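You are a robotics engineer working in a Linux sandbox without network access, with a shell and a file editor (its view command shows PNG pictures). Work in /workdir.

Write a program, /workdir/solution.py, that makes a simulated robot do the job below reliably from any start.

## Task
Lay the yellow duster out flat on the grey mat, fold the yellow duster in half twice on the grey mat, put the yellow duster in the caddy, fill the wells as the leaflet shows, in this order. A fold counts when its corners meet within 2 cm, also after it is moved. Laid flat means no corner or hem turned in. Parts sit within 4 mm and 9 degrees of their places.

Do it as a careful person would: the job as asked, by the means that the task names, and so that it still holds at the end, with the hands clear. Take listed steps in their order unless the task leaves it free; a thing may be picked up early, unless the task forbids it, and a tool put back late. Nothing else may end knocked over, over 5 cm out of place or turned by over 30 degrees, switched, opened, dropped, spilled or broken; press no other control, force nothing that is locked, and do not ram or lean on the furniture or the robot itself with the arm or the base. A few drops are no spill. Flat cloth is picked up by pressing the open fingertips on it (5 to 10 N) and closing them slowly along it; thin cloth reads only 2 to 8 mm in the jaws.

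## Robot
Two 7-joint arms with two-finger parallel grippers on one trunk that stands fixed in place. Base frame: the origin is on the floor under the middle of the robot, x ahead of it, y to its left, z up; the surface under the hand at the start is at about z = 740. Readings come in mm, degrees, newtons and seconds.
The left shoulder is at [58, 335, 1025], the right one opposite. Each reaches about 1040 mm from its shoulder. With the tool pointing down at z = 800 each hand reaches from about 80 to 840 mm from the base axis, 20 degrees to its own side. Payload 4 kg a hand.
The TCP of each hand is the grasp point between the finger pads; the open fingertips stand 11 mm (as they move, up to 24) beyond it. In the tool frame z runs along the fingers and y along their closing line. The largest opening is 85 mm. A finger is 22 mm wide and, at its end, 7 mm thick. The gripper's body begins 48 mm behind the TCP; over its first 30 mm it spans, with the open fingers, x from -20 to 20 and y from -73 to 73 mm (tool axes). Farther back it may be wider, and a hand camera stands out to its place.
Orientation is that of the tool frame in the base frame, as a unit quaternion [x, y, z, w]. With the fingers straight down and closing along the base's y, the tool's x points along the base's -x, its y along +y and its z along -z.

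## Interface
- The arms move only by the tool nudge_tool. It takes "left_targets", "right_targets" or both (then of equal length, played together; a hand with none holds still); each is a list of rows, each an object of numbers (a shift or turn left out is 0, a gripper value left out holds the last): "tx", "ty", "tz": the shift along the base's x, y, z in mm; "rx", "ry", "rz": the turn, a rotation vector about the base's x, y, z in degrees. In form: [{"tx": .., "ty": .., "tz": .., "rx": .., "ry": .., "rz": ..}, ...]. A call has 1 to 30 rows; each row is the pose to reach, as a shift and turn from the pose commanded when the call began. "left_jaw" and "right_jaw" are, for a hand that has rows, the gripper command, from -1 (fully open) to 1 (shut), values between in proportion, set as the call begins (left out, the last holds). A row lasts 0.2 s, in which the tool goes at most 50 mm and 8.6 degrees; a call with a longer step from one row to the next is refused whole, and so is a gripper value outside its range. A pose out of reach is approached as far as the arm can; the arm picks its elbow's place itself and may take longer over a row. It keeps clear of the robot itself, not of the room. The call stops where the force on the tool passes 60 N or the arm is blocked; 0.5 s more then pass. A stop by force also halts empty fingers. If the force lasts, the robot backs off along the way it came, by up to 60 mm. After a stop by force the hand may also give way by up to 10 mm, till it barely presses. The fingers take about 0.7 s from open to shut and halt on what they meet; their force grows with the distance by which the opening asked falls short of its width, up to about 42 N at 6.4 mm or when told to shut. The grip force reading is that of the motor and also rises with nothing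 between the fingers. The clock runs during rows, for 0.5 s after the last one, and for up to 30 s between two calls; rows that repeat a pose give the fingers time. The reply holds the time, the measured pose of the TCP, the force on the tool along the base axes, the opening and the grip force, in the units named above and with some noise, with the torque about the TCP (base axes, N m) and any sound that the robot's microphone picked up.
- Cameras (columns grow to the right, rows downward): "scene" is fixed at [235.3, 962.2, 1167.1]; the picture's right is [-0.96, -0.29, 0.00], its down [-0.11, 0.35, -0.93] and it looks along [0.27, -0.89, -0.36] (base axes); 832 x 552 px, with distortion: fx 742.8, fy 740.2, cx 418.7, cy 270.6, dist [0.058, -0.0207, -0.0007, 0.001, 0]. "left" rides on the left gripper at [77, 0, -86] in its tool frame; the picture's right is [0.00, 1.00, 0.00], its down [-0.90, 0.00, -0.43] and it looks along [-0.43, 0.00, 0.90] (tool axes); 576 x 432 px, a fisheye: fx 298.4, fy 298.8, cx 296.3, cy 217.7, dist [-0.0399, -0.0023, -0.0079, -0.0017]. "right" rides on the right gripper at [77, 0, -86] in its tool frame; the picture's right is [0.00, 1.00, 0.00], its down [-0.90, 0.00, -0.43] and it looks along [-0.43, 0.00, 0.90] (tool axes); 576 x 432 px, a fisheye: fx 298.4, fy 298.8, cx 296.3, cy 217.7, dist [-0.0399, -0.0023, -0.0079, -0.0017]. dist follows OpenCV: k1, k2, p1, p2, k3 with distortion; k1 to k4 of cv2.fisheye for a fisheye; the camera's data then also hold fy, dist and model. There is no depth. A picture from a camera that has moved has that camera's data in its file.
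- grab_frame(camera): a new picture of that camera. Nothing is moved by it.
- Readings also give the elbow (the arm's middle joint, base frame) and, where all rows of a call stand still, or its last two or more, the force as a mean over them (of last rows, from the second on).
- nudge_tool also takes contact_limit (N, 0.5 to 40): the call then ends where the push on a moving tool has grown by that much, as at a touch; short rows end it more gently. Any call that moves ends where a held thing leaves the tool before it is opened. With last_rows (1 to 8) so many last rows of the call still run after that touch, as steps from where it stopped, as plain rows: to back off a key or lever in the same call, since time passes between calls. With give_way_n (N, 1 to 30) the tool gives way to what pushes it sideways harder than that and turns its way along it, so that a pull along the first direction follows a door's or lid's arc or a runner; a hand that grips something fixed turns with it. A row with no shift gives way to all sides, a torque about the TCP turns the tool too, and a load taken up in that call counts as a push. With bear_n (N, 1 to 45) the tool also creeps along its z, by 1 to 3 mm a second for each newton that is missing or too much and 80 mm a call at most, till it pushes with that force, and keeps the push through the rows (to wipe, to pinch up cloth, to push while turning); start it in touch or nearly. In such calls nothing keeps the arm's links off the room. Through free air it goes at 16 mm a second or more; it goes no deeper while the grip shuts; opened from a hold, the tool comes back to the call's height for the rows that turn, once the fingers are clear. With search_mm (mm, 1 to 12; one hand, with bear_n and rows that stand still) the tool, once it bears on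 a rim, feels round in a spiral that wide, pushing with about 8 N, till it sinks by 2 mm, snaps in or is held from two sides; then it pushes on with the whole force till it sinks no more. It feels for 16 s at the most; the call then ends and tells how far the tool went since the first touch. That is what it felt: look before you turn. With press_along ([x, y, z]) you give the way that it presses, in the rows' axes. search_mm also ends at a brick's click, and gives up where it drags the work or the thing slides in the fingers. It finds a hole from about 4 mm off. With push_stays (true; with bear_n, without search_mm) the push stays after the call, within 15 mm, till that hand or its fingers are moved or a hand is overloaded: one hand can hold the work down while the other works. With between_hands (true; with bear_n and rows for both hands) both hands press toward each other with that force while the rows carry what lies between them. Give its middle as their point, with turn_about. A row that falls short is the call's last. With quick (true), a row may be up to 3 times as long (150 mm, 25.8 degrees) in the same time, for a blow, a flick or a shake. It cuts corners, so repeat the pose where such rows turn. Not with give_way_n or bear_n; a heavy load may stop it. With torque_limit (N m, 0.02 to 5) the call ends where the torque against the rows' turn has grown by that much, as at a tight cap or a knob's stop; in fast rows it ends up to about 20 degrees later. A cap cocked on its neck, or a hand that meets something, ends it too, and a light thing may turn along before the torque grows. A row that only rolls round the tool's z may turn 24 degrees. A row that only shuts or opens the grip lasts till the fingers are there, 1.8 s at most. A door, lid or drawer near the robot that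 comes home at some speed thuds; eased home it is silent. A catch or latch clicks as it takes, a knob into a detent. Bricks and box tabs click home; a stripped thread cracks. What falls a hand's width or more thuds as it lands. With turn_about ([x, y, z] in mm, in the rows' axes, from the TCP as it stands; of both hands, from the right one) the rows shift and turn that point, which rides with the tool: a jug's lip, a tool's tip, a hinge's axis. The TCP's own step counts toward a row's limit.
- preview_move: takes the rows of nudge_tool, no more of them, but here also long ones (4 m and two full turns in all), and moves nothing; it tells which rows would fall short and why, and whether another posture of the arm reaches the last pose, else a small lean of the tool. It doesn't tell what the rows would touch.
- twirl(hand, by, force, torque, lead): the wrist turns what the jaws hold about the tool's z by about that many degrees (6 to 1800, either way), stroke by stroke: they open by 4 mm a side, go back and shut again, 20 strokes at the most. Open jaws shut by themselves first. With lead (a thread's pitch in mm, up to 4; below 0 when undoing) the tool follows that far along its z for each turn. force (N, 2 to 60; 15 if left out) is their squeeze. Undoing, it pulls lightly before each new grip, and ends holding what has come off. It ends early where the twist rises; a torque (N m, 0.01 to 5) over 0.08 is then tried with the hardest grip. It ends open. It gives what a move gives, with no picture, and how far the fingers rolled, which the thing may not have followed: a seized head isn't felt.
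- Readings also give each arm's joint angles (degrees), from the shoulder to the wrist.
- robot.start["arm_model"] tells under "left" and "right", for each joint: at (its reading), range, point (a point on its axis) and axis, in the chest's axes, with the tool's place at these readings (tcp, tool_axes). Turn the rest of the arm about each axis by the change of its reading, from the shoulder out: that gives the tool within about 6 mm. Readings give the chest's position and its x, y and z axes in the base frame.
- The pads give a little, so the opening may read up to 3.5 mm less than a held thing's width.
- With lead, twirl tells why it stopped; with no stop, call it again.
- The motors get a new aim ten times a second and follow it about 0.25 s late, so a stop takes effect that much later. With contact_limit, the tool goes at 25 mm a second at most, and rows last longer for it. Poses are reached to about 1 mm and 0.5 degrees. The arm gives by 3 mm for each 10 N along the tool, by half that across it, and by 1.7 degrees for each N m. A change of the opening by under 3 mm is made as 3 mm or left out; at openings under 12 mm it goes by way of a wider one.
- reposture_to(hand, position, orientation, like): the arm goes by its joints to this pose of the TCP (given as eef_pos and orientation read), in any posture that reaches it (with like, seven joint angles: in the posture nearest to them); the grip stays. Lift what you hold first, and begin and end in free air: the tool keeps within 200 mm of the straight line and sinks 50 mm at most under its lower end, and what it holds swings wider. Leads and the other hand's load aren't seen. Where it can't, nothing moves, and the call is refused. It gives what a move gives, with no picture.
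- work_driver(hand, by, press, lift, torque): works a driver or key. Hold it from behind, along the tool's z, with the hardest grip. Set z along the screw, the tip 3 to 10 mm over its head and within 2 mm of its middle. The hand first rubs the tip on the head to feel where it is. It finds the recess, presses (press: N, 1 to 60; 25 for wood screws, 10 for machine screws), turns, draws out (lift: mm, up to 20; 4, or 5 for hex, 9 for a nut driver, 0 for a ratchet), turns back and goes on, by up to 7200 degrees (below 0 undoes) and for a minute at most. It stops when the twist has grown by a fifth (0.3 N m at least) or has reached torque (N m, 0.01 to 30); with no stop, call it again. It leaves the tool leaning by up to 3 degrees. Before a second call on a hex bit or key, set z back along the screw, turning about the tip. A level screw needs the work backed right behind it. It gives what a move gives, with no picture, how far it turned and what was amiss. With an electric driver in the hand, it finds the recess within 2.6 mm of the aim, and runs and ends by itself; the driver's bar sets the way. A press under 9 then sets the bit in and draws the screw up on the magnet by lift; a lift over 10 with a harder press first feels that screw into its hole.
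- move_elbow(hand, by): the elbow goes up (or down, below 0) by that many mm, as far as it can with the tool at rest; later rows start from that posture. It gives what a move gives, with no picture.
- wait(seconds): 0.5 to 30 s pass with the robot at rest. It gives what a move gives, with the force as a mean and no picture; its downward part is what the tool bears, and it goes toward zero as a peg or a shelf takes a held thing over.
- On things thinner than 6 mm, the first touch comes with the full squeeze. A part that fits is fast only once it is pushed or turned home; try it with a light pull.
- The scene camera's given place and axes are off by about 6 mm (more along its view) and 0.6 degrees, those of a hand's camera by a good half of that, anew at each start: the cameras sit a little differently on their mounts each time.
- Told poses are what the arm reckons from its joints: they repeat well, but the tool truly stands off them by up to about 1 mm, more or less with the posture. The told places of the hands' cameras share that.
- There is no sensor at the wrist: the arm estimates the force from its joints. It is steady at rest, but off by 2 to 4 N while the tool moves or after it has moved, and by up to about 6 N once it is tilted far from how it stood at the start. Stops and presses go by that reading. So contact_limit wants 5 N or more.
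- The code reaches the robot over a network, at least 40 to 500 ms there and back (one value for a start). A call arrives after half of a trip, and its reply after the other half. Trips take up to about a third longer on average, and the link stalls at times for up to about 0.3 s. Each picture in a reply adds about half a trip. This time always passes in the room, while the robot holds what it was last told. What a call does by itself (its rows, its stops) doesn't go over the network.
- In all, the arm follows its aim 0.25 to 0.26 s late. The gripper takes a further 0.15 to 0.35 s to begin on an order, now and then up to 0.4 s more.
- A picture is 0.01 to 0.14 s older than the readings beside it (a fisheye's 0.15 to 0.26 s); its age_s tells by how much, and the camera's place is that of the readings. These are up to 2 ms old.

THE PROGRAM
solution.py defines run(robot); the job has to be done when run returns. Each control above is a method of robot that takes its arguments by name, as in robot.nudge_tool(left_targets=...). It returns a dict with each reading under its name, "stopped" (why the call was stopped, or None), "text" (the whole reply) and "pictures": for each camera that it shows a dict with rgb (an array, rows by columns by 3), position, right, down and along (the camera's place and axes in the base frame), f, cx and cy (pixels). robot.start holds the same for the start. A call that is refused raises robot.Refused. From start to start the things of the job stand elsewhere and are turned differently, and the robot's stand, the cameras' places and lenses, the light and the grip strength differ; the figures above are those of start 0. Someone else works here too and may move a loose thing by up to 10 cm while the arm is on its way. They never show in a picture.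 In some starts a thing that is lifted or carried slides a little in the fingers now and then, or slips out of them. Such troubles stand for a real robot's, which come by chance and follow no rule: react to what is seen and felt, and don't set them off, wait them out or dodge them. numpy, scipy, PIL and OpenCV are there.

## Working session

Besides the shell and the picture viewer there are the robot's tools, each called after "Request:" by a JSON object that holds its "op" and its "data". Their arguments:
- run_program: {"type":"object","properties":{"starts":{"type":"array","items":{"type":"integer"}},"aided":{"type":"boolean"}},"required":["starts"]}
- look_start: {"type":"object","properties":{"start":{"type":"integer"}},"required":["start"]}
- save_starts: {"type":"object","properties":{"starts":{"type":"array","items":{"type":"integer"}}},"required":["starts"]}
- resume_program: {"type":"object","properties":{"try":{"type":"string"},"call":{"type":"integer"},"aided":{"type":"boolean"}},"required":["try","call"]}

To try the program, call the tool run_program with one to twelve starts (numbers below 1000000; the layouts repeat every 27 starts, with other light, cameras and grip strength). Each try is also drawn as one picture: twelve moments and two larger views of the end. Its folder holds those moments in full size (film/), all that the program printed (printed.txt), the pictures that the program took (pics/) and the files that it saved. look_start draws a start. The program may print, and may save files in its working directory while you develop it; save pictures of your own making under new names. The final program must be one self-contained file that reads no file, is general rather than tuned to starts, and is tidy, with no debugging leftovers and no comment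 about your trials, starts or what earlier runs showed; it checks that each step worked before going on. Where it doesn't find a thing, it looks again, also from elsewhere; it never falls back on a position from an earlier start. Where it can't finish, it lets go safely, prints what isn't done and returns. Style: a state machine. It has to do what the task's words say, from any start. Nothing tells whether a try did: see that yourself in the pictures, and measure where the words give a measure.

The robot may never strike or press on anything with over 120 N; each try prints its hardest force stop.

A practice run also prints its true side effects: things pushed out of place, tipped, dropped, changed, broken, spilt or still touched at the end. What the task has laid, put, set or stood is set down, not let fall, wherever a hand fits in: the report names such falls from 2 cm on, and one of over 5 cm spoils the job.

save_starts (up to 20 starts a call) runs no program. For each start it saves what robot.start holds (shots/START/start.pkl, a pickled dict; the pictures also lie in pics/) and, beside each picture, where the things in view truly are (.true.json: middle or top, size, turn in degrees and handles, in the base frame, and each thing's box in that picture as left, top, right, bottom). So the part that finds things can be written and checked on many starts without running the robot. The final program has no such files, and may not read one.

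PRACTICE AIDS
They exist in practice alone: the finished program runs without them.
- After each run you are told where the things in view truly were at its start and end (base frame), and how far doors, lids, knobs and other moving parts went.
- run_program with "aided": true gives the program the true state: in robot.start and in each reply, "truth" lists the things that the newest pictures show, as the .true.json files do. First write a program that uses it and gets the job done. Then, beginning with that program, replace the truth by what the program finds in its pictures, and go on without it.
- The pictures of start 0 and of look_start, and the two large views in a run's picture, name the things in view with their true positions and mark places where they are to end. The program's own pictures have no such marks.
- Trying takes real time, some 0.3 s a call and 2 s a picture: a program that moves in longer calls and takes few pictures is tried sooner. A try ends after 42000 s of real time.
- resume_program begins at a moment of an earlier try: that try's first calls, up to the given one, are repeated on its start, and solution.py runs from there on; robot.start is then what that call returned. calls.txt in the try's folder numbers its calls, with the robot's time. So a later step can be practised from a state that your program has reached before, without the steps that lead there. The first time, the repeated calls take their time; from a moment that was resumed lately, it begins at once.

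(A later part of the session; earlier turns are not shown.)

View /workdir/v/a.png

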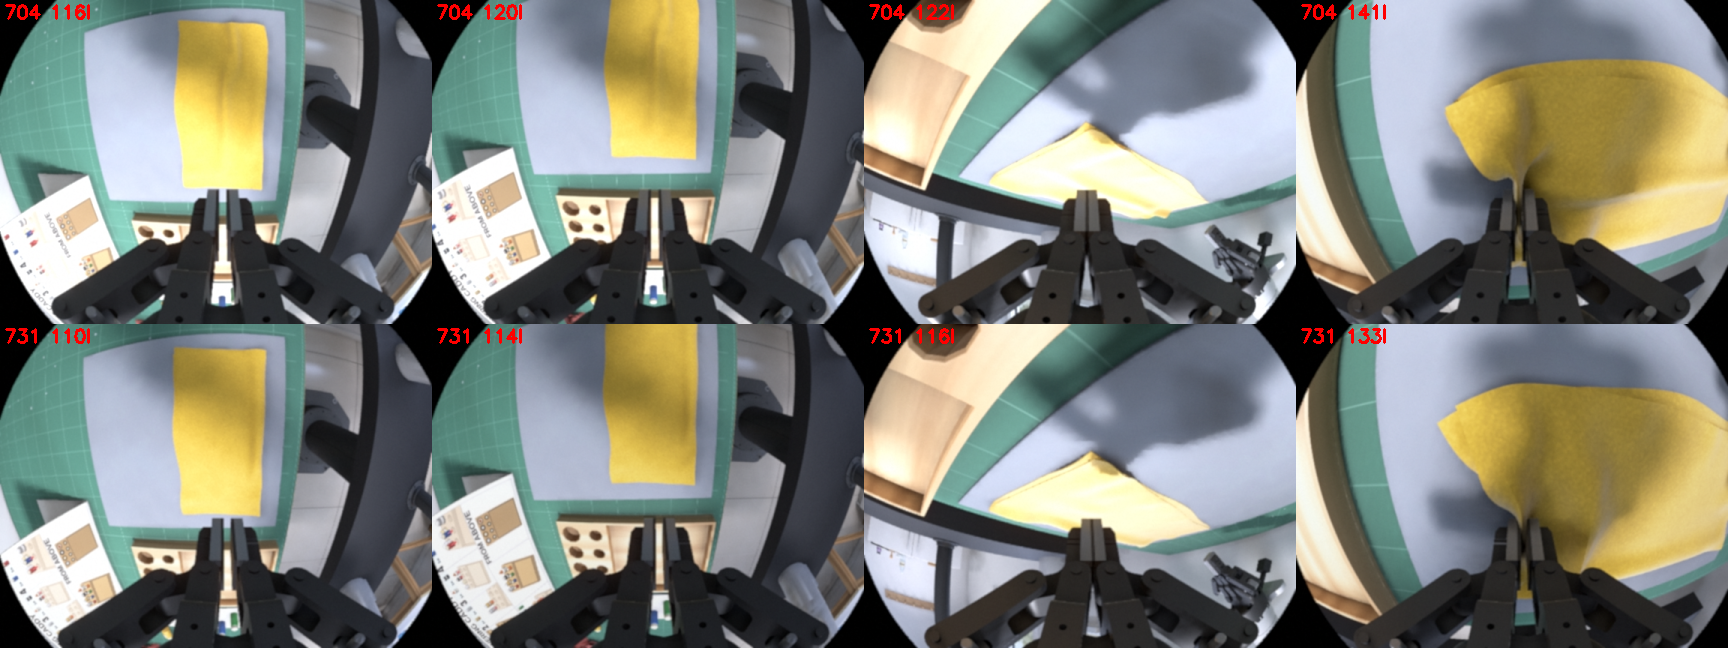

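```bash
cd /workdir; ls; wc -l src/*.py; cat src/h_cloth.py
```

```text
__pycache__
bl.sh
build.py
crop.py
dev
devlib.py
f2.sh
f3.sh
lg.sh
lib.py
lk.sh
mont.py
p.sh
pics
pics.py
pr.sh
q.sh
runs
sh.sh
shots
solution.py
src
st.sh
start0
sv.py
tr.sh
tr2.sh
truth.py
v
   99 src/a_geometry.py
  342 src/b_robot.py
  127 src/c_mat.py
  102 src/d_duster.py
   92 src/e_fit.py
   46 src/e_things.py
   74 src/f_caddy.py
   91 src/g_bottles.py
  520 src/h_cloth.py
  152 src/i_plan.py
  200 src/j_fill.py
   82 src/y_job.py
 1927 total
# ---------------------------------------------------------------- handling the duster

PINCH = 46.0
GATHER = 38.0
SWEEP, TAB, SWEEP_LEANS = 50.0, 46.0, (2.5, 5.0)
GRIPS = {LEFT: np.array([23.0, -23, 0]), RIGHT: np.array([-20.0, -30, 0])}
PLEATS = {LEFT: -45, RIGHT: 0}
LEANS = {LEFT: (10, 50), RIGHT: (10, 44)}
CORNER_WAYS = np.array([toward(angle) for angle in (-45, 45, 135, 225)])
SIDE_CORNERS = {"right": {LEFT: 3, RIGHT: 0}, "left": {LEFT: 2, RIGHT: 1}, "near": {LEFT: 2, RIGHT: 3}, "far": {LEFT: 1, RIGHT: 0}}
SIGN = {LEFT: 1, RIGHT: -1}


def pressing(force=7):
    return {"bear_n": force, "press_along": [0, 0, -1]}


def parking(mat, hand):
    return mat.at(-80, SIGN[hand] * 290, 240), mat.tool(180 - SIGN[hand] * 50)


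def pad_at(point, tool, opening, outward):
    """The pose that has the outer pad's end over the point, the finger's lowest edge at its height."""
    across = tool[:, 1] * np.sign(tool[:, 1] @ outward)
    lift = max(0.0, -7 * across[2]) + 11 * abs(tool[2, 0])
    return point - tool[:, 2] * tip_length(opening) - across * opening / 2 + UP * lift, tool


def way_off_rim(site, point, wanted):
    """The tug at the point, nearest to the wanted one, that leaves the site all on the mat or all off it."""
    def beyond(points):
        over = np.abs(points[..., :2]) - MAT_HALF
        return np.where(over.max(-1) > 0, norm(np.maximum(over, 0)), over.max(-1))

    for size, angle in itertools.product(range(0, 61, 6), range(0, 360, 30)):
        by, margin = wanted + size * toward(angle), 5 if size else 0
        track = beyond(point + np.linspace(0, 1, 20)[:, None] * by)
        climbs = ((track[1:] < 14) & (track[1:] < track[:-1] - 0.01) & (track[:-1] > 0)).any()
        if not climbs and (beyond(site + by).min() > 9 + margin or beyond(site + by).max() < -5 - margin):
            return by
    return wanted


class ClothHands(Rig):
    """The grips for cloth."""

    def press(self, hands, force=7):
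        for _ in range(4):
            self.hold(hands, rows=3, **pressing(force))
            if all(self.force(hand)[2] > force - 2.5 for hand in hands):
                return
        raise Setback("the fingertips found nothing to press on")

    def check_grip(self, hands, least=0.6):
        for hand in hands:
            if self.opening(hand) < least:
                raise Setback(f"the {hand} hand does not hold the duster")

    def touch(self, places, opening, force=7):
        """Bring the fingertips down on the places, which are points with tools, and press."""
        self.go({hand: [tips_on(point + UP * z, tool, opening) for z in (30, 2)] for hand, (point, tool) in places.items()})
        self.press(places, force)

    def ease(self, hands):
        """Rise until the fingertips are just clear."""
        heights = {hand: self.pose(hand)[0][2] + 1.2 for hand in hands}
        for _ in range(6):
            low = [hand for hand in hands if self.pose(hand)[0][2] < heights[hand]]
            if low:
                self.nudge({hand: [{"tz": 3.0}] for hand in low})

    def tighten(self, hands):
        """Shut again those fingers that have halted short of their full squeeze."""
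        weak = [hand for hand in hands if self.squeeze(hand) < 12]
        for opening in (5, 0) if weak else ():
            self.hold(weak, dict.fromkeys(weak, opening))

    def pinch(self, places, opening, steps=0, force=7):
        """Press the open fingertips on the cloth and close them slowly along it."""
        self.touch(places, opening, force)
        for gap in np.linspace(opening, 13, steps + 1)[1:]:
            self.hold(places, dict.fromkeys(places, gap), **pressing(force))
        self.hold(places, dict.fromkeys(places, 0), rows=2, **pressing(force))
        self.ease(places)
        self.tighten(places)

    def sweep_edge(self, hand, edge, tool, outward):
        """Pinch all layers at an edge: one fingertip pins them, while the other sweeps the edge up to it.

        The hand leans outward more and more, which keeps the sweeping fingertip down on the mat.
        """
        gaps, axis = [*np.linspace(SWEEP, 13, 6), 0], np.cross(outward, UP)
        lean = (SWEEP_LEANS[1] - SWEEP_LEANS[0]) / (len(gaps) - 1)
        pose = pad_at(edge + outward * (SWEEP - TAB), turn(-SWEEP_LEANS[0] * axis) @ tool, SWEEP, outward)
        self.go({hand: [raised(pose, z) for z in (35, 18, 2)]})
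        self.press([hand])
        for last, gap in zip(gaps, gaps[1:]):
            by = outward * ((max(gap, 2) - last) / 2 + np.radians(lean) * tip_length(gap))
            step = dict(zip(("tx", "ty", "rx", "ry"), [*by[:2], *(-lean * axis[:2])]))
            self.nudge({hand: [{key: k * step[key] for key in step} for k in ((0, 1) if gap else (0, 0.5, 1))]}, {hand: gap}, **pressing())
        self.ease([hand])
        self.tighten([hand])

    def wipe(self, shifts):
        """Slide the fingertips along the cloth, pressing on it."""
        count = int(max(norm(by) for by in shifts.values()) / 8) + 1
        shares = np.minimum(np.arange(1, count + 2) / count, 1)[:30]
        self.nudge({hand: [{"tx": by[0] * k, "ty": by[1] * k} for k in shares] for hand, by in shifts.items()}, **pressing())

    def pat(self, hand, point, tool, by=None):
        """Press the shut fingertips on the point, and slide them if a shift is given."""
        pose = tips_on(point, tool, 0)
        self.fly({hand: raised(pose, 30)}, {hand: 0}, TABLE_Z + 70)
        self.go({hand: raised(pose, 2)}, step=8)
        self.press([hand])
        if by is not None:
            self.wipe({hand: by})
        self.rise([hand], 30)

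    def set_tips(self, tugs):
        """Press the shut fingertips on the cloth. Each hand has a point and a shift for which it needs room."""
        places, other = {}, None
        for hand, (point, by) in sorted(tugs.items(), reverse=True):
            outward = unit(level(point - self.arms[hand].shoulder))
            tools = [attitude(180 - 70 * SIGN[hand], lean * outward) for lean in range(0, 46, 5)]
            tool = self.roomy(hand, tools, lambda tool: [tips_on(point + k * by + UP * 50, tool, 0) for k in (0, 1)], 8, other)
            places[hand], other = (point, tool), tips_on(point + by / 2 + UP * 25, tool, 0)
        self.fly({hand: tips_on(point + UP * 40, tool, 0) for hand, (point, tool) in places.items()}, dict.fromkeys(tugs, 0), TABLE_Z + 90)
        self.touch(places, 0)

    def pin(self, hand, point):
        """Hold the cloth down until the hand is moved again."""
        self.set_tips({hand: (point, np.zeros(3))})
        self.hold([hand], rows=2, push_stays=True, **pressing())

    def tug(self, tugs):
        """Drag the top layer with the shut fingertips. Each hand has a point and a shift."""
        self.set_tips(tugs)
        self.wipe({hand: by for hand, (_, by) in tugs.items()})
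        self.rise(tugs, 50)

    def rise(self, hands, height):
        self.nudge({hand: [{"tz": height * k} for k in (0.3, 1.0)] for hand in hands})

    def carry(self, paths, **options):
        """Move with the cloth in the hands, and check that it is still there."""
        stopped = self.move(paths, **{"swing": 5, **options})
        self.check_grip(paths)
        if stopped:
            raise Setback(f"a move with the duster was stopped: {stopped}")


class DusterSteps:
    """The states that bring the duster from the table into the caddy."""

    def park(self, *hands):
        self.rig.fly({hand: parking(self.mat, hand) for hand in hands})

    def see_mat_top(self, x, y):
        """The duster on the mat, seen by the left hand from more places until its whole outline is known."""
        self.park(RIGHT)
        views = []
        for shift in ((0, 20), (0, -35), (0, 85), (-80, 0), (80, 0)):
            self.rig.fly({LEFT: self.rig.viewpoint(LEFT, self.mat.at(x + shift[0], y + shift[1]), 90, 380)}, {LEFT: 4}, near=40)
            views.append(self.rig.look(LEFT))
            patch = Patch(views, self.mat, (-300, 300), (-300, 300))
            if patch.is_edge.all():
                break
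        return patch

    def find_duster(self):
        """Look for the duster beside the mat, from more places until its left corners are seen."""
        views, aim = [], self.mat.at(160, -310)
        for yaw, distance in ((290, 400), (200, 400), (150, 400), (200, 480)):
            views.append(self.rig.look_at(RIGHT, aim, yaw, distance))
            try:
                patch = Patch(views[::-1], self.mat, (-300, 600), (-620, 300), -3)
            except Setback:
                aim = self.mat.at(0, -150)
                continue
            aim = self.mat.world(patch.centre)
            if all(corner is not None for corner in patch.corners()[1:3]) and patch.is_edge.mean() > 0.85:
                self.duster = patch
                return self.clear_corners
        raise Setback("the duster's corners were not found")

    def left_edge(self):
        """The duster's left corners by the hand that takes them, and that edge's frame."""
        far, near = self.duster.corners()[1:3]
        return {LEFT: near, RIGHT: far}, Frame([0, 0, 0], heading(far - near))

    def corner_pose(self, hand, point, turned, other=None):
        """The pose at a corner, the left edge being turned so far; the hand leans as little as its room allows."""
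        way = toward(self.mat.yaw + turned + PLEATS[hand])
        poses = [tips_on(point, attitude(heading(way) + 180, lean * way), 0) for lean in range(*LEANS[hand], 2)]
        return self.rig.roomy(hand, poses, lambda pose: [pose], 8, other)

    def corner_paths(self, steps):
        """Both hands' poses for steps that give each hand's point and how far the left edge is turned."""
        right = [self.corner_pose(RIGHT, points[RIGHT], turned) for points, turned in steps]
        left = [self.corner_pose(LEFT, points[LEFT], turned, other) for (points, turned), other in zip(steps, right)]
        return {LEFT: left, RIGHT: right}

    def clear_corners(self):
        """Tug a corner aside if it is too far away, or if its pinch would lie across the mat's rim."""
        corners, edge = self.left_edge()

        def in_reach(pull):
            return all(self.rig.arms[hand].slack(self.corner_pose(hand, self.mat.world(
                corner + edge.world(GRIPS[hand]) - edge.ex * pull), edge.yaw)) > 4 for hand, corner in corners.items())

        pull = 0 if in_reach(0) else next((pull + 25 for pull in range(10, 200, 10) if in_reach(pull)), 0)
        for hand, corner in corners.items():
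            site = corner + edge.world([GRIPS[hand] + toward(PLEATS[hand] + 90) * across * (GATHER / 2 + 7) - [drawn, 0, 0]
                                        for across in (-1, 0, 1) for drawn in (0, 14 * (hand == RIGHT))])
            point = corner + edge.at(SIGN[hand] * 14, -14)
            by = way_off_rim(site, point, -edge.ex * pull * (hand == LEFT))
            if norm(by) > 0:
                self.rig.tug({RIGHT: (self.mat.world(point + UP * 3), by @ self.mat.axes)})
                return self.find_duster
        return self.lay_flat

    def pinch_corner(self, hand, corner, edge, tool):
        """Look at the corner again from close by, then pinch it; harder, if it is not caught."""
        rig, mat = self.rig, self.mat
        behind = mat.world(corner + edge.world(GRIPS[hand])) - tool @ [20, 0, 65]
        for force in (7, 10, 10):
            rig.fly({hand: tips_on(behind + UP * 15, tool, GATHER)}, {hand: GATHER}, TABLE_Z + 90)
            near = [(value - 70, value + 70) for value in corner[:2]]
            seen = Patch([rig.look(hand)], mat, *near, corner[2]).corner(edge.yaw + 90 + 45 * SIGN[hand])
            if seen is None or norm(seen - corner) > 35:
                raise Setback("the duster's corner is not where it was")
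            point = mat.world(seen + edge.world(GRIPS[hand]))
            rig.pinch({hand: (point + UP * 2, tool)}, GATHER, force=force)
            if rig.opening(hand) > 1.0:
                return point
        raise Setback(f"the {hand} hand did not catch its corner of the duster")

    def lay_flat(self):
        """Pinch the two left corners, let the duster hang out beside the mat and draw it down onto it."""
        rig, mat = self.rig, self.mat
        corners, edge = self.left_edge()
        if norm(corners[LEFT] - corners[RIGHT]) < DUSTER - 60:
            raise Setback("the duster's left edge is not spread out")
        above = self.corner_paths([({hand: mat.world(corners[hand] + edge.world(GRIPS[hand])) + UP * 30 for hand in HANDS}, edge.yaw)])
        self.park(LEFT)
        rig.fly({RIGHT: self.corner_pose(RIGHT, mat.world(corners[RIGHT] + [-30, -60, 100]), edge.yaw)}, height=TABLE_Z + 120)
        grips = {LEFT: self.pinch_corner(LEFT, corners[LEFT], edge, above[LEFT][0][1])}
        grips[RIGHT] = self.pinch_corner(RIGHT, corners[RIGHT] - edge.ex * GATHER / 3, edge, above[RIGHT][0][1])

        outward = {LEFT: toward(mat.yaw + 135), RIGHT: mat.ey}
        ends = {hand: mat.world(GRIPS[hand] + [-SIGN[hand] * DUSTER / 2, DUSTER / 2, 1]) - outward[hand] * GATHER / 2 for hand in HANDS}
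        hung = {hand: ends[hand] - mat.ey * 280 + UP * (mat.local(ends[hand])[1] + 160) for hand in HANDS}

        def short_of(points, *ways):
            return [({hand: points[hand] - mat.ey * back + UP * z for hand in HANDS}, 0) for back, z in ways]

        rig.carry(self.corner_paths([({hand: grips[hand] + (hung[hand] - grips[hand]) * [t, t, t ** 0.7] for hand in HANDS},
                                      edge.yaw * (1 - t)) for t in np.linspace(0, 1, 9)[1:]]), step=25)
        rig.carry(self.corner_paths(short_of(hung, (-20, -30)) + short_of(ends, (50, 60), (-25, 30))), step=20)
        rig.carry(self.corner_paths(short_of(ends, (-46, 8))), step=8)
        rig.hold(HANDS, dict.fromkeys(HANDS, GATHER))
        rig.rise(HANDS, 50)
        self.flat, self.stretches, self.folds, self.lays = False, 0, 0, self.lays + 1
        self.pulls = [("right", [0, -18, 0]), ("left", [0, 0, 0])]
        return self.check_flat

    def check_flat(self):
        """Go on to fold if the duster lies square and flat. If a few pulls do not make it so, lay it anew."""
        self.duster = patch = self.see_mat_top(-10, (30, 0, 15)[min(self.stretches, 2)])
        corners = patch.corners(0)
        if any(corner is None for corner in corners):
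            raise Setback("a corner of the duster is hidden")
        sides = norm(np.roll(corners, -1, 0) - corners)
        self.note(sides.round(), patch.hollows(corners).round(), round(patch.area / DUSTER ** 2, 3))
        least = 0.931 - 0.004 * self.lays - 0.003 * max(self.stretches - 2, 0)
        whole = min(sides) > DUSTER - 10 and max(patch.hollows(corners)) < 15 and patch.area > least * DUSTER ** 2
        if not self.pulls and whole and np.abs(corners).max() < MAT_HALF - 12:
            self.flat = True
            return self.fold_once
        if self.stretches == 0 and sides[3] < DUSTER - 10:
            self.pulls = [("far", [55, 0, 0]), ("near", [0, 0, 0])] + self.pulls
        return self.stretch if self.stretches < 6 else self.lay_flat

    def stretch(self):
        """Draw the two corners of a side to their places, or beyond them to unroll the hem of the opposite side."""
        corners = self.duster.corners(0)
        gaps = level(CORNER_WAYS * (DUSTER / np.sqrt(2) + 1) - corners)
        worst = max(SIDE_CORNERS, key=lambda side: sum(norm(gaps[k]) + gaps[k] @ CORNER_WAYS[k] for k in SIDE_CORNERS[side].values()))
        side, beyond = self.pulls.pop(0) if self.pulls else (worst, 0)
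        self.stretches += 1
        self.rig.tug({hand: (self.mat.world(corners[k] - CORNER_WAYS[k] * 18), (gaps[k] + beyond) @ self.mat.axes)
                      for hand, k in SIDE_CORNERS[side].items()})
        return self.check_flat

    def lift_crease(self, places):
        """Lift the pinched crease a little. A hand that has missed it pinches again, further in."""
        rig, inward = self.rig, unit(places[RIGHT][0] - places[LEFT][0])
        for further in (6, 12, 18):
            rig.rise(HANDS, 25)
            lost = [hand for hand in HANDS if rig.opening(hand) < 1.0]
            self.note("lost", lost, rig.opening(LEFT), rig.opening(RIGHT))
            if not lost:
                return
            rig.nudge({hand: [{"tz": 0.0 if hand in lost else -22.0}] * 2 for hand in HANDS}, dict.fromkeys(lost, PINCH))
            rig.pinch({hand: (places[hand][0] + further * SIGN[hand] * inward, places[hand][1]) for hand in lost}, PINCH, 7)
        rig.check_grip(HANDS, 1.0)

    def lay_crease(self, sides, tools):
        """Let the halves hang from the crease, draw that taut, and lay them down toward the robot."""
        rig, mat = self.rig, self.mat
        hems = -np.clip(mat.origin[0] - 580, 0, 24)

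        def path(*steps):
            poses = {LEFT: [], RIGHT: []}
            for (back, z), hand in itertools.product(steps, (RIGHT, LEFT)):
                choices = [tips_on(mat.at(hems - back, sides[hand], z), turn(-lean * mat.ey) @ tools[hand], 0)
                           for lean in (12, 18, 6, 24, 0, 30, -6, -12)]
                poses[hand].append(rig.roomy(hand, choices, lambda pose: [pose], 4, poses[RIGHT][-1] if hand == LEFT else None))
            return poses

        hung, pulls = (-85, 178), []
        rig.carry({hand: [raised(rig.pose(hand), 45)] + poses for hand, poses in path(hung).items()}, step=20)
        while len(pulls) < 6 and (len(pulls) < 2 or pulls[-1] < pulls[0] + 1.5) and max(pulls, default=0) < 3.5:
            sides = {hand: sides[hand] + 1.5 * SIGN[hand] for hand in HANDS}
            rig.carry(path(hung))
            pulls.append((rig.force(RIGHT) - rig.force(LEFT)) @ mat.ey / 2)
        rig.carry(path((-65, 136), (-43, 116), (-1, 76), (45, 28), (61, 10), (126, 9)), step=10)
        rig.move(path((134, 12)), dict.fromkeys(HANDS, 22), step=4)
        rig.move(path((162, 16), (166, 80)), step=10)

    def fold_once(self):
        """Fold by the middles of the side edges. The far half comes on top, the hems to the mat's middle."""
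        rig, mat, patch = self.rig, self.mat, self.duster
        corners = patch.corners()
        grips = {LEFT: (corners[1] + corners[2]) / 2, RIGHT: (corners[0] + corners[3]) / 2}
        for hand, grip in grips.items():
            grip[1] = SIGN[hand] * (patch.extent(90 * SIGN[hand], grip[0] - 35, grip[0] + 35) - 14)
        tools, askew = {LEFT: mat.tool(90), RIGHT: mat.tool(270)}, turn(UP * (heading(grips[LEFT] - grips[RIGHT]) - 90))
        places = {hand: (mat.world(grips[hand]), askew @ tools[hand]) for hand in HANDS}
        rig.fly({hand: tips_on(point + UP * 50, tool, PINCH) for hand, (point, tool) in places.items()}, dict.fromkeys(HANDS, PINCH))
        rig.pinch(places, PINCH, 7)
        self.lift_crease(places)
        self.lay_crease({hand: grip[1] for hand, grip in grips.items()}, tools)
        self.folds, self.tugs = 1, 0
        return self.check_strip

    def strip_ends(self):
        """The ends of the hems, by the hand on their side."""
        patch = self.duster
        hem = patch.extent(0, -100, 100)
        ends = patch.outline[patch.outline[:, 0] > hem - 45, 1]
        if abs(patch.span(0, -100, 100) - DUSTER / 2) > 30 or abs(np.ptp(ends) - DUSTER) > 45:
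            raise Setback("the duster is not folded in half")
        return {hand: np.array([hem, np.percentile(ends, 50 + 47 * SIGN[hand]), 2.5]) for hand in HANDS}

    def check_strip(self):
        """Tug the upper half until it lies a little to the right of the lower one, as the next fold wants it."""
        rig, mat = self.rig, self.mat
        self.duster = self.see_mat_top(-75, 0)
        ends, sights = self.strip_ends(), {hand: mat.yaw + 45 * SIGN[hand] for hand in HANDS}
        rig.fly({hand: rig.viewpoint(hand, mat.world(ends[hand]), sights[hand] + 180, 140, -40 * toward(sights[hand])) for hand in HANDS},
                dict.fromkeys(HANDS, 0), near=40)
        y, left_x, clear = layer_offset(rig.look(LEFT), mat, ends[LEFT], SIDES[1], SIDES[0])
        fits = abs(ends[LEFT][1] - ends[RIGHT][1] + y - DUSTER + 7) < 12
        y, left_x = (y, left_x) if clear > 0.015 and fits and y < -2 and -12 < left_x < 20 else (0, 4)
        right_x, _, clear = layer_offset(rig.look(RIGHT), mat, ends[RIGHT], SIDES[0], SIDES[3])
        right_x = right_x if clear > 0.028 and -14 < right_x < 12 else 6
        shifts = {LEFT: np.array([-1.15 * left_x, -4.5 - y, 0]), RIGHT: np.array([-2 - right_x, -4.5 - y, 0])}
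        self.note("strip", round(left_x), round(y), round(right_x))
        if np.abs(list(shifts.values())).max() < 4.5 + max(self.tugs - 1, 0) or self.tugs > 4:
            return self.fold_twice
        self.tugs += 1
        rig.tug({hand: (mat.world(ends[hand] + [-65, -35 * SIGN[hand] + min(y, 0) * (hand == LEFT), 0]), (by + 1.3 * unit(by)) @ mat.axes)
                 for hand, by in shifts.items()})
        return self.check_strip

    def has_all_layers(self, edge):
        """Whether the left hand's grip is as thick as the layers, and has left the mat bare where their edge was."""
        view = self.rig.look(LEFT)
        tint, clear = view.sample(grid(self.mat, edge[0] + np.arange(-10, 11), edge[1] - np.arange(6, 23), 1), view.tint, view.clear)
        self.note("grip", self.rig.opening(LEFT), (is_yellow(tint) * clear).mean())
        return 1.6 < self.rig.opening(LEFT) < 9.5 and (is_yellow(tint) * clear).mean() < 0.3

    def fold_twice(self):
        """Pinch the middle of the left end while the right hand pins the layers, and carry it over to the right end."""
        rig, mat, patch = self.rig, self.mat, self.duster
        start, goal = self.strip_ends().values()
        pin = mat.world(goal + [-22, 50, 0])
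        for end, sign, back in ((start, 1, 86), (goal, -1, 83)):
            end[0] = patch.extent(0, *(end[1] - 25 * sign + np.array([-15, 15]))) - back
            end[1:] = sign * patch.extent(90 * sign, end[0] - 8, end[0] + 8), 0
        rig.fly({LEFT: (mat.world(start) + UP * 140, mat.tool(180))}, {LEFT: SWEEP})
        rig.pin(RIGHT, pin)
        for last in (False, False, True):
            rig.sweep_edge(LEFT, mat.world(start), mat.tool(180), mat.ey)
            if last or self.has_all_layers(start):
                break
            rig.shift({LEFT: mat.ey * SWEEP / 2}, jaws={LEFT: SWEEP}, step=6)
            start, goal = start + [6, 0, 0], goal + [6, 0, 0]
        rig.rise([RIGHT], 30)
        rig.fly({RIGHT: (mat.at(0, -350, 250), mat.tool(230))}, near=40)
        rig.check_grip([LEFT], 1.2)
        start, goal = start - [0, TAB, 0], goal + [0, TAB - 6, 0]

        def at(point, lean):
            return rig.roomy(LEFT, [tips_at(mat.world(point), mat.tool(180, 0, lean - less)) for less in range(0, 36, 2)], lambda pose: [pose])

        def over(angle):
            sin, cos = np.sin(angle), np.cos(angle)
            point = (start + goal + (start - goal) * cos * (1 - 0.06 * sin)) / 2 + UP * max(104 * sin, 30 * (cos < 0))
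            return at(point, 15 * angle / np.pi - 5)

        rig.carry({LEFT: [over(angle) for angle in np.radians(range(15, 181, 15))]}, step=10, swing=2)
        rig.move({LEFT: at(goal + [0, -4, 30], 10)}, {LEFT: 44}, step=4)
        rig.move({LEFT: at(goal + [0, -60, 30], 10)}, step=6)
        rig.move({LEFT: [at(goal + [0, -70, 80], 10), at(goal + [0, -60, 140], 0)]}, step=15)
        self.folds = 2
        return self.smooth_packet

    def see_packet(self):
        self.duster = patch = self.see_mat_top(-75, -60)
        self.note("packet", np.round(patch.size), round(patch.yaw))
        if not is_quarter(patch) or patch.corner(-45) is None:
            raise Setback("the duster is not folded twice")
        return patch

    def smooth_packet(self):
        """Press down the top corner, which the pinch has curled, and draw the top layer taut."""
        rig, mat = self.rig, self.mat
        corner = level(self.see_packet().corner(-45))
        self.park(LEFT)
        rig.pat(RIGHT, mat.world(corner + [-14, 14, 7]), mat.tool(225))
        self.patted()
        rig.pat(RIGHT, mat.world(corner + [-25, 30, 7]), mat.tool(135), -8 * mat.ey)
        return self.stow

    def scoop(self, fold):
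        """Slide one finger of the left hand under the fold, and shut the other one on it."""
        rig, mat = self.rig, self.mat

        def reach(way, z, opening):
            return {LEFT: pad_at(fold - mat.ey * way + UP * z, mat.tool(180, 0, -45), opening, mat.ey)}

        rig.fly(reach(-15, 50, 50))
        rig.go(reach(-15, 1, 50), step=12)
        rig.go(reach(4, 1, 50), step=4)
        for opening in (42, 34, 26, 18, 10, 0):
            rig.move(reach(4, 1 + (50 - opening) / 12, opening), {LEFT: opening}, step=2)
        rig.tighten([LEFT])
        self.note("grip", rig.opening(LEFT))
        rig.check_grip([LEFT], 1.2)

    def bay(self):
        return Frame(self.caddy.at(BAY_X, 0, -CADDY_DEPTH), self.caddy.yaw)

    def stow(self):
        """Take the duster by its fold, and draw it into the caddy's bay."""
        rig, mat = self.rig, self.mat
        x, y, _ = self.see_packet().centre
        self.see_caddy()
        bay = self.bay()

        def path(*steps):
            return {LEFT: [tips_at(bay.at(0, y, z), bay.tool(180, 0, -lean)) for y, z, lean in steps]}

        rig.fly({LEFT: rig.viewpoint(LEFT, mat.at(x, y + 75), 180, 220)}, {LEFT: 50}, near=40)
        fold = mat.at(x, Patch([rig.look(LEFT)], mat, (-300, 300), (-300, 300), 12).extent(90, x - 15, x + 15))
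        self.scoop(fold)
        rig.carry({LEFT: tips_at(fold + UP * 45, mat.tool(180, 0, -45))}, step=10)
        rig.carry(path((-120, 48, 45), (-20, 48, 35)), step=12)
        rig.carry(path((46, 35, 20), (68, 14, 10)), step=10)
        rig.move(path((68, 20, 10)), {LEFT: 20}, step=4)
        rig.move(path((76, 45, 10), (84, 120, 0)), step=12)
        self.tugs = 0
        return self.check_stowed

    def check_stowed(self):
        """See that the duster lies folded in the bay, and smooth its top layer back: the longer it looks, the more that has slid."""
        rig, view, bay = self.rig, self.see_caddy()[-1].view, self.bay()
        patch = Patch([view], bay, (-150, 150), (-200, 150), 8)
        self.note("stowed", np.round(patch.size), patch.centre.round(), np.abs(patch.outline[:, :2]).max(0))
        if not is_quarter(patch) or (np.abs(patch.outline[:, :2]) > np.add(BAY_HALF, 15)).any():
            raise Setback("the duster does not lie folded in the caddy")
        hem = patch.extent(0, -40, 40)
        slid = np.clip(2 * patch.span(90, hem - 35, hem - 8) - DUSTER - 6, 6, 30)
        self.note("slid", round(2 * patch.span(90, hem - 35, hem - 8) - DUSTER + 4))
        if not self.tugs:
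            self.tugs = 1
            point = bay.at(hem - 25, slid + 30 - patch.extent(270, hem - 35, hem - 8), 8)
            rig.pat(LEFT, point, bay.tool(135), -slid * bay.ey)
            return self.check_stowed
        self.stowed = True
        return self.find_bottles

    def put_down(self):
        """Lower the hands that hold something until it touches, open them and lift them clear."""
        rig = self.rig
        holding = [hand for hand in HANDS if 0.6 < rig.opening(hand) < 9 and rig.squeeze(hand) > 3 or hand == LEFT and self.holds()]
        if holding:
            rig.move({hand: tips_on(np.r_[rig.pose(hand)[0][:2], MAT_Z + 10], rig.pose(hand)[1], 0) for hand in holding}, step=5, contact_limit=7)
            rig.hold(holding, dict.fromkeys(holding, PINCH), rows=2)
        rig.move({hand: at_least(rig.pose(hand), TRAVEL_Z) for hand in HANDS}, step=15)

    def recover_duster(self):
        """Let go of the duster, and go on from the way it lies."""
        self.put_down()
        try:
            patch = self.see_mat_top(-10, 0)
        except Setback:
            return self.check_stowed if self.folds == 2 else self.find_duster
        if np.abs(patch.centre[:2]).max() > MAT_HALF - 30:
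            return self.check_stowed if self.folds == 2 else self.find_duster
        if self.folds and is_quarter(patch):
            return self.smooth_packet
        if self.folds and patch.area < 0.62 * DUSTER ** 2:
            self.tugs = 0
            return self.check_strip
        self.folds, self.stretches, self.pulls = 0, 2, []
        return self.check_flat
```

```bash
cd /workdir; cat src/y_job.py
```

```text
# ---------------------------------------------------------------- the state machine

MOST_STATES, MOST_SETBACKS, MOST_REPEATS = 200, 20, 4


class Job(DusterSteps, BottleSteps):
    """Each state is a method that returns the next one. One that fails, or sees too little to measure, leads to a recovery."""

    def __init__(self, robot):
        self.rig = ClothHands(robot)
        self.survey_views = [self.rig.view(hand, robot.start["pictures"][hand]) for hand in HANDS]
        self.mat = self.duster = self.caddy = self.leaflet = None
        self.flat = self.stowed = False
        self.lays = self.stretches = self.folds = self.tugs = 0
        self.pulls = []
        self.held = self.grasp = self.goal = self.roll = None
        self.bottles, self.brought, self.filled, self.failed, self.phantoms = {}, set(), [], [], []

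    def balance(self, views):
        for camera in self.rig.cameras.values():
            camera.balance([view for view in views if view.camera is camera])

    def survey(self):
        """Find the mat, and calibrate both hands' cameras on it."""
        rig, views = self.rig, self.survey_views
        self.balance(views)
        mat = guess_mat(views)
        if mat is None:
            return self.look_around
        rig.repose(LEFT, rig.viewpoint(LEFT, mat.at(0, 330), 130, 330))
        rig.repose(RIGHT, rig.viewpoint(RIGHT, mat.origin, 150, 380))
        views = views + [rig.look(RIGHT), rig.look_at(RIGHT, mat.at(0, -30), 310, 350)]
        rig.fly({RIGHT: parking(mat, RIGHT)})
        views += [rig.look_at(LEFT, mat.origin, yaw, distance) for yaw, distance in ((230, 380), (60, 340))]
        self.balance(views)
        self.mat = fit_mat(views, mat, list(rig.cameras.values()))
        self.park(LEFT)
        return self.find_duster

    def look_around(self):
        """Look at the table from other places, each hand on its own side."""
        for hand in HANDS:
            spot = np.array([CHANCE.uniform(400, 650), SIGN[hand] * CHANCE.uniform(150, 300), TABLE_Z])
            self.rig.repose(hand, self.rig.viewpoint(hand, spot, 180 - SIGN[hand] * 70, 450))
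            self.survey_views.append(self.rig.look(hand))
        if guess_mat(self.survey_views) is None:
            raise Setback("the mat was not found")
        return self.survey

    def recovery(self):
        return self.recover_bottle if self.stowed else self.recover_duster if self.mat else self.look_around

    def finish(self):
        """Put down whatever is still held, take the hands clear, and tell what is not done."""
        try:
            if self.mat:
                self.put_down()
                self.park(*HANDS)
        except Setback as setback:
            print(f"finish: {setback}")
        steps = {"lay the duster flat": self.flat, "fold it once": self.folds > 0, "fold it twice": self.folds > 1,
                 "put it in the caddy": self.stowed, **{f"put the {kind.name} in its well": kind in self.filled for kind in KINDS}}
        undone = [step for step, done in steps.items() if not done]
        print("Not done: " + "; ".join(undone) if undone else "All done.")

    def run(self):
        state, setbacks = self.survey, []
        for _ in range(MOST_STATES):
            try:
                state = state()
            except (Setback, ValueError, IndexError) as setback:
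                setbacks.append(f"{state.__name__}: {setback}")
                print(setbacks[-1])
                hopeless = len(setbacks) > MOST_SETBACKS or setbacks.count(setbacks[-1]) > MOST_REPEATS
                state = None if hopeless else self.recovery()
            if state is None:
                break
        self.finish()


def run(robot):
    Job(robot).run()
```

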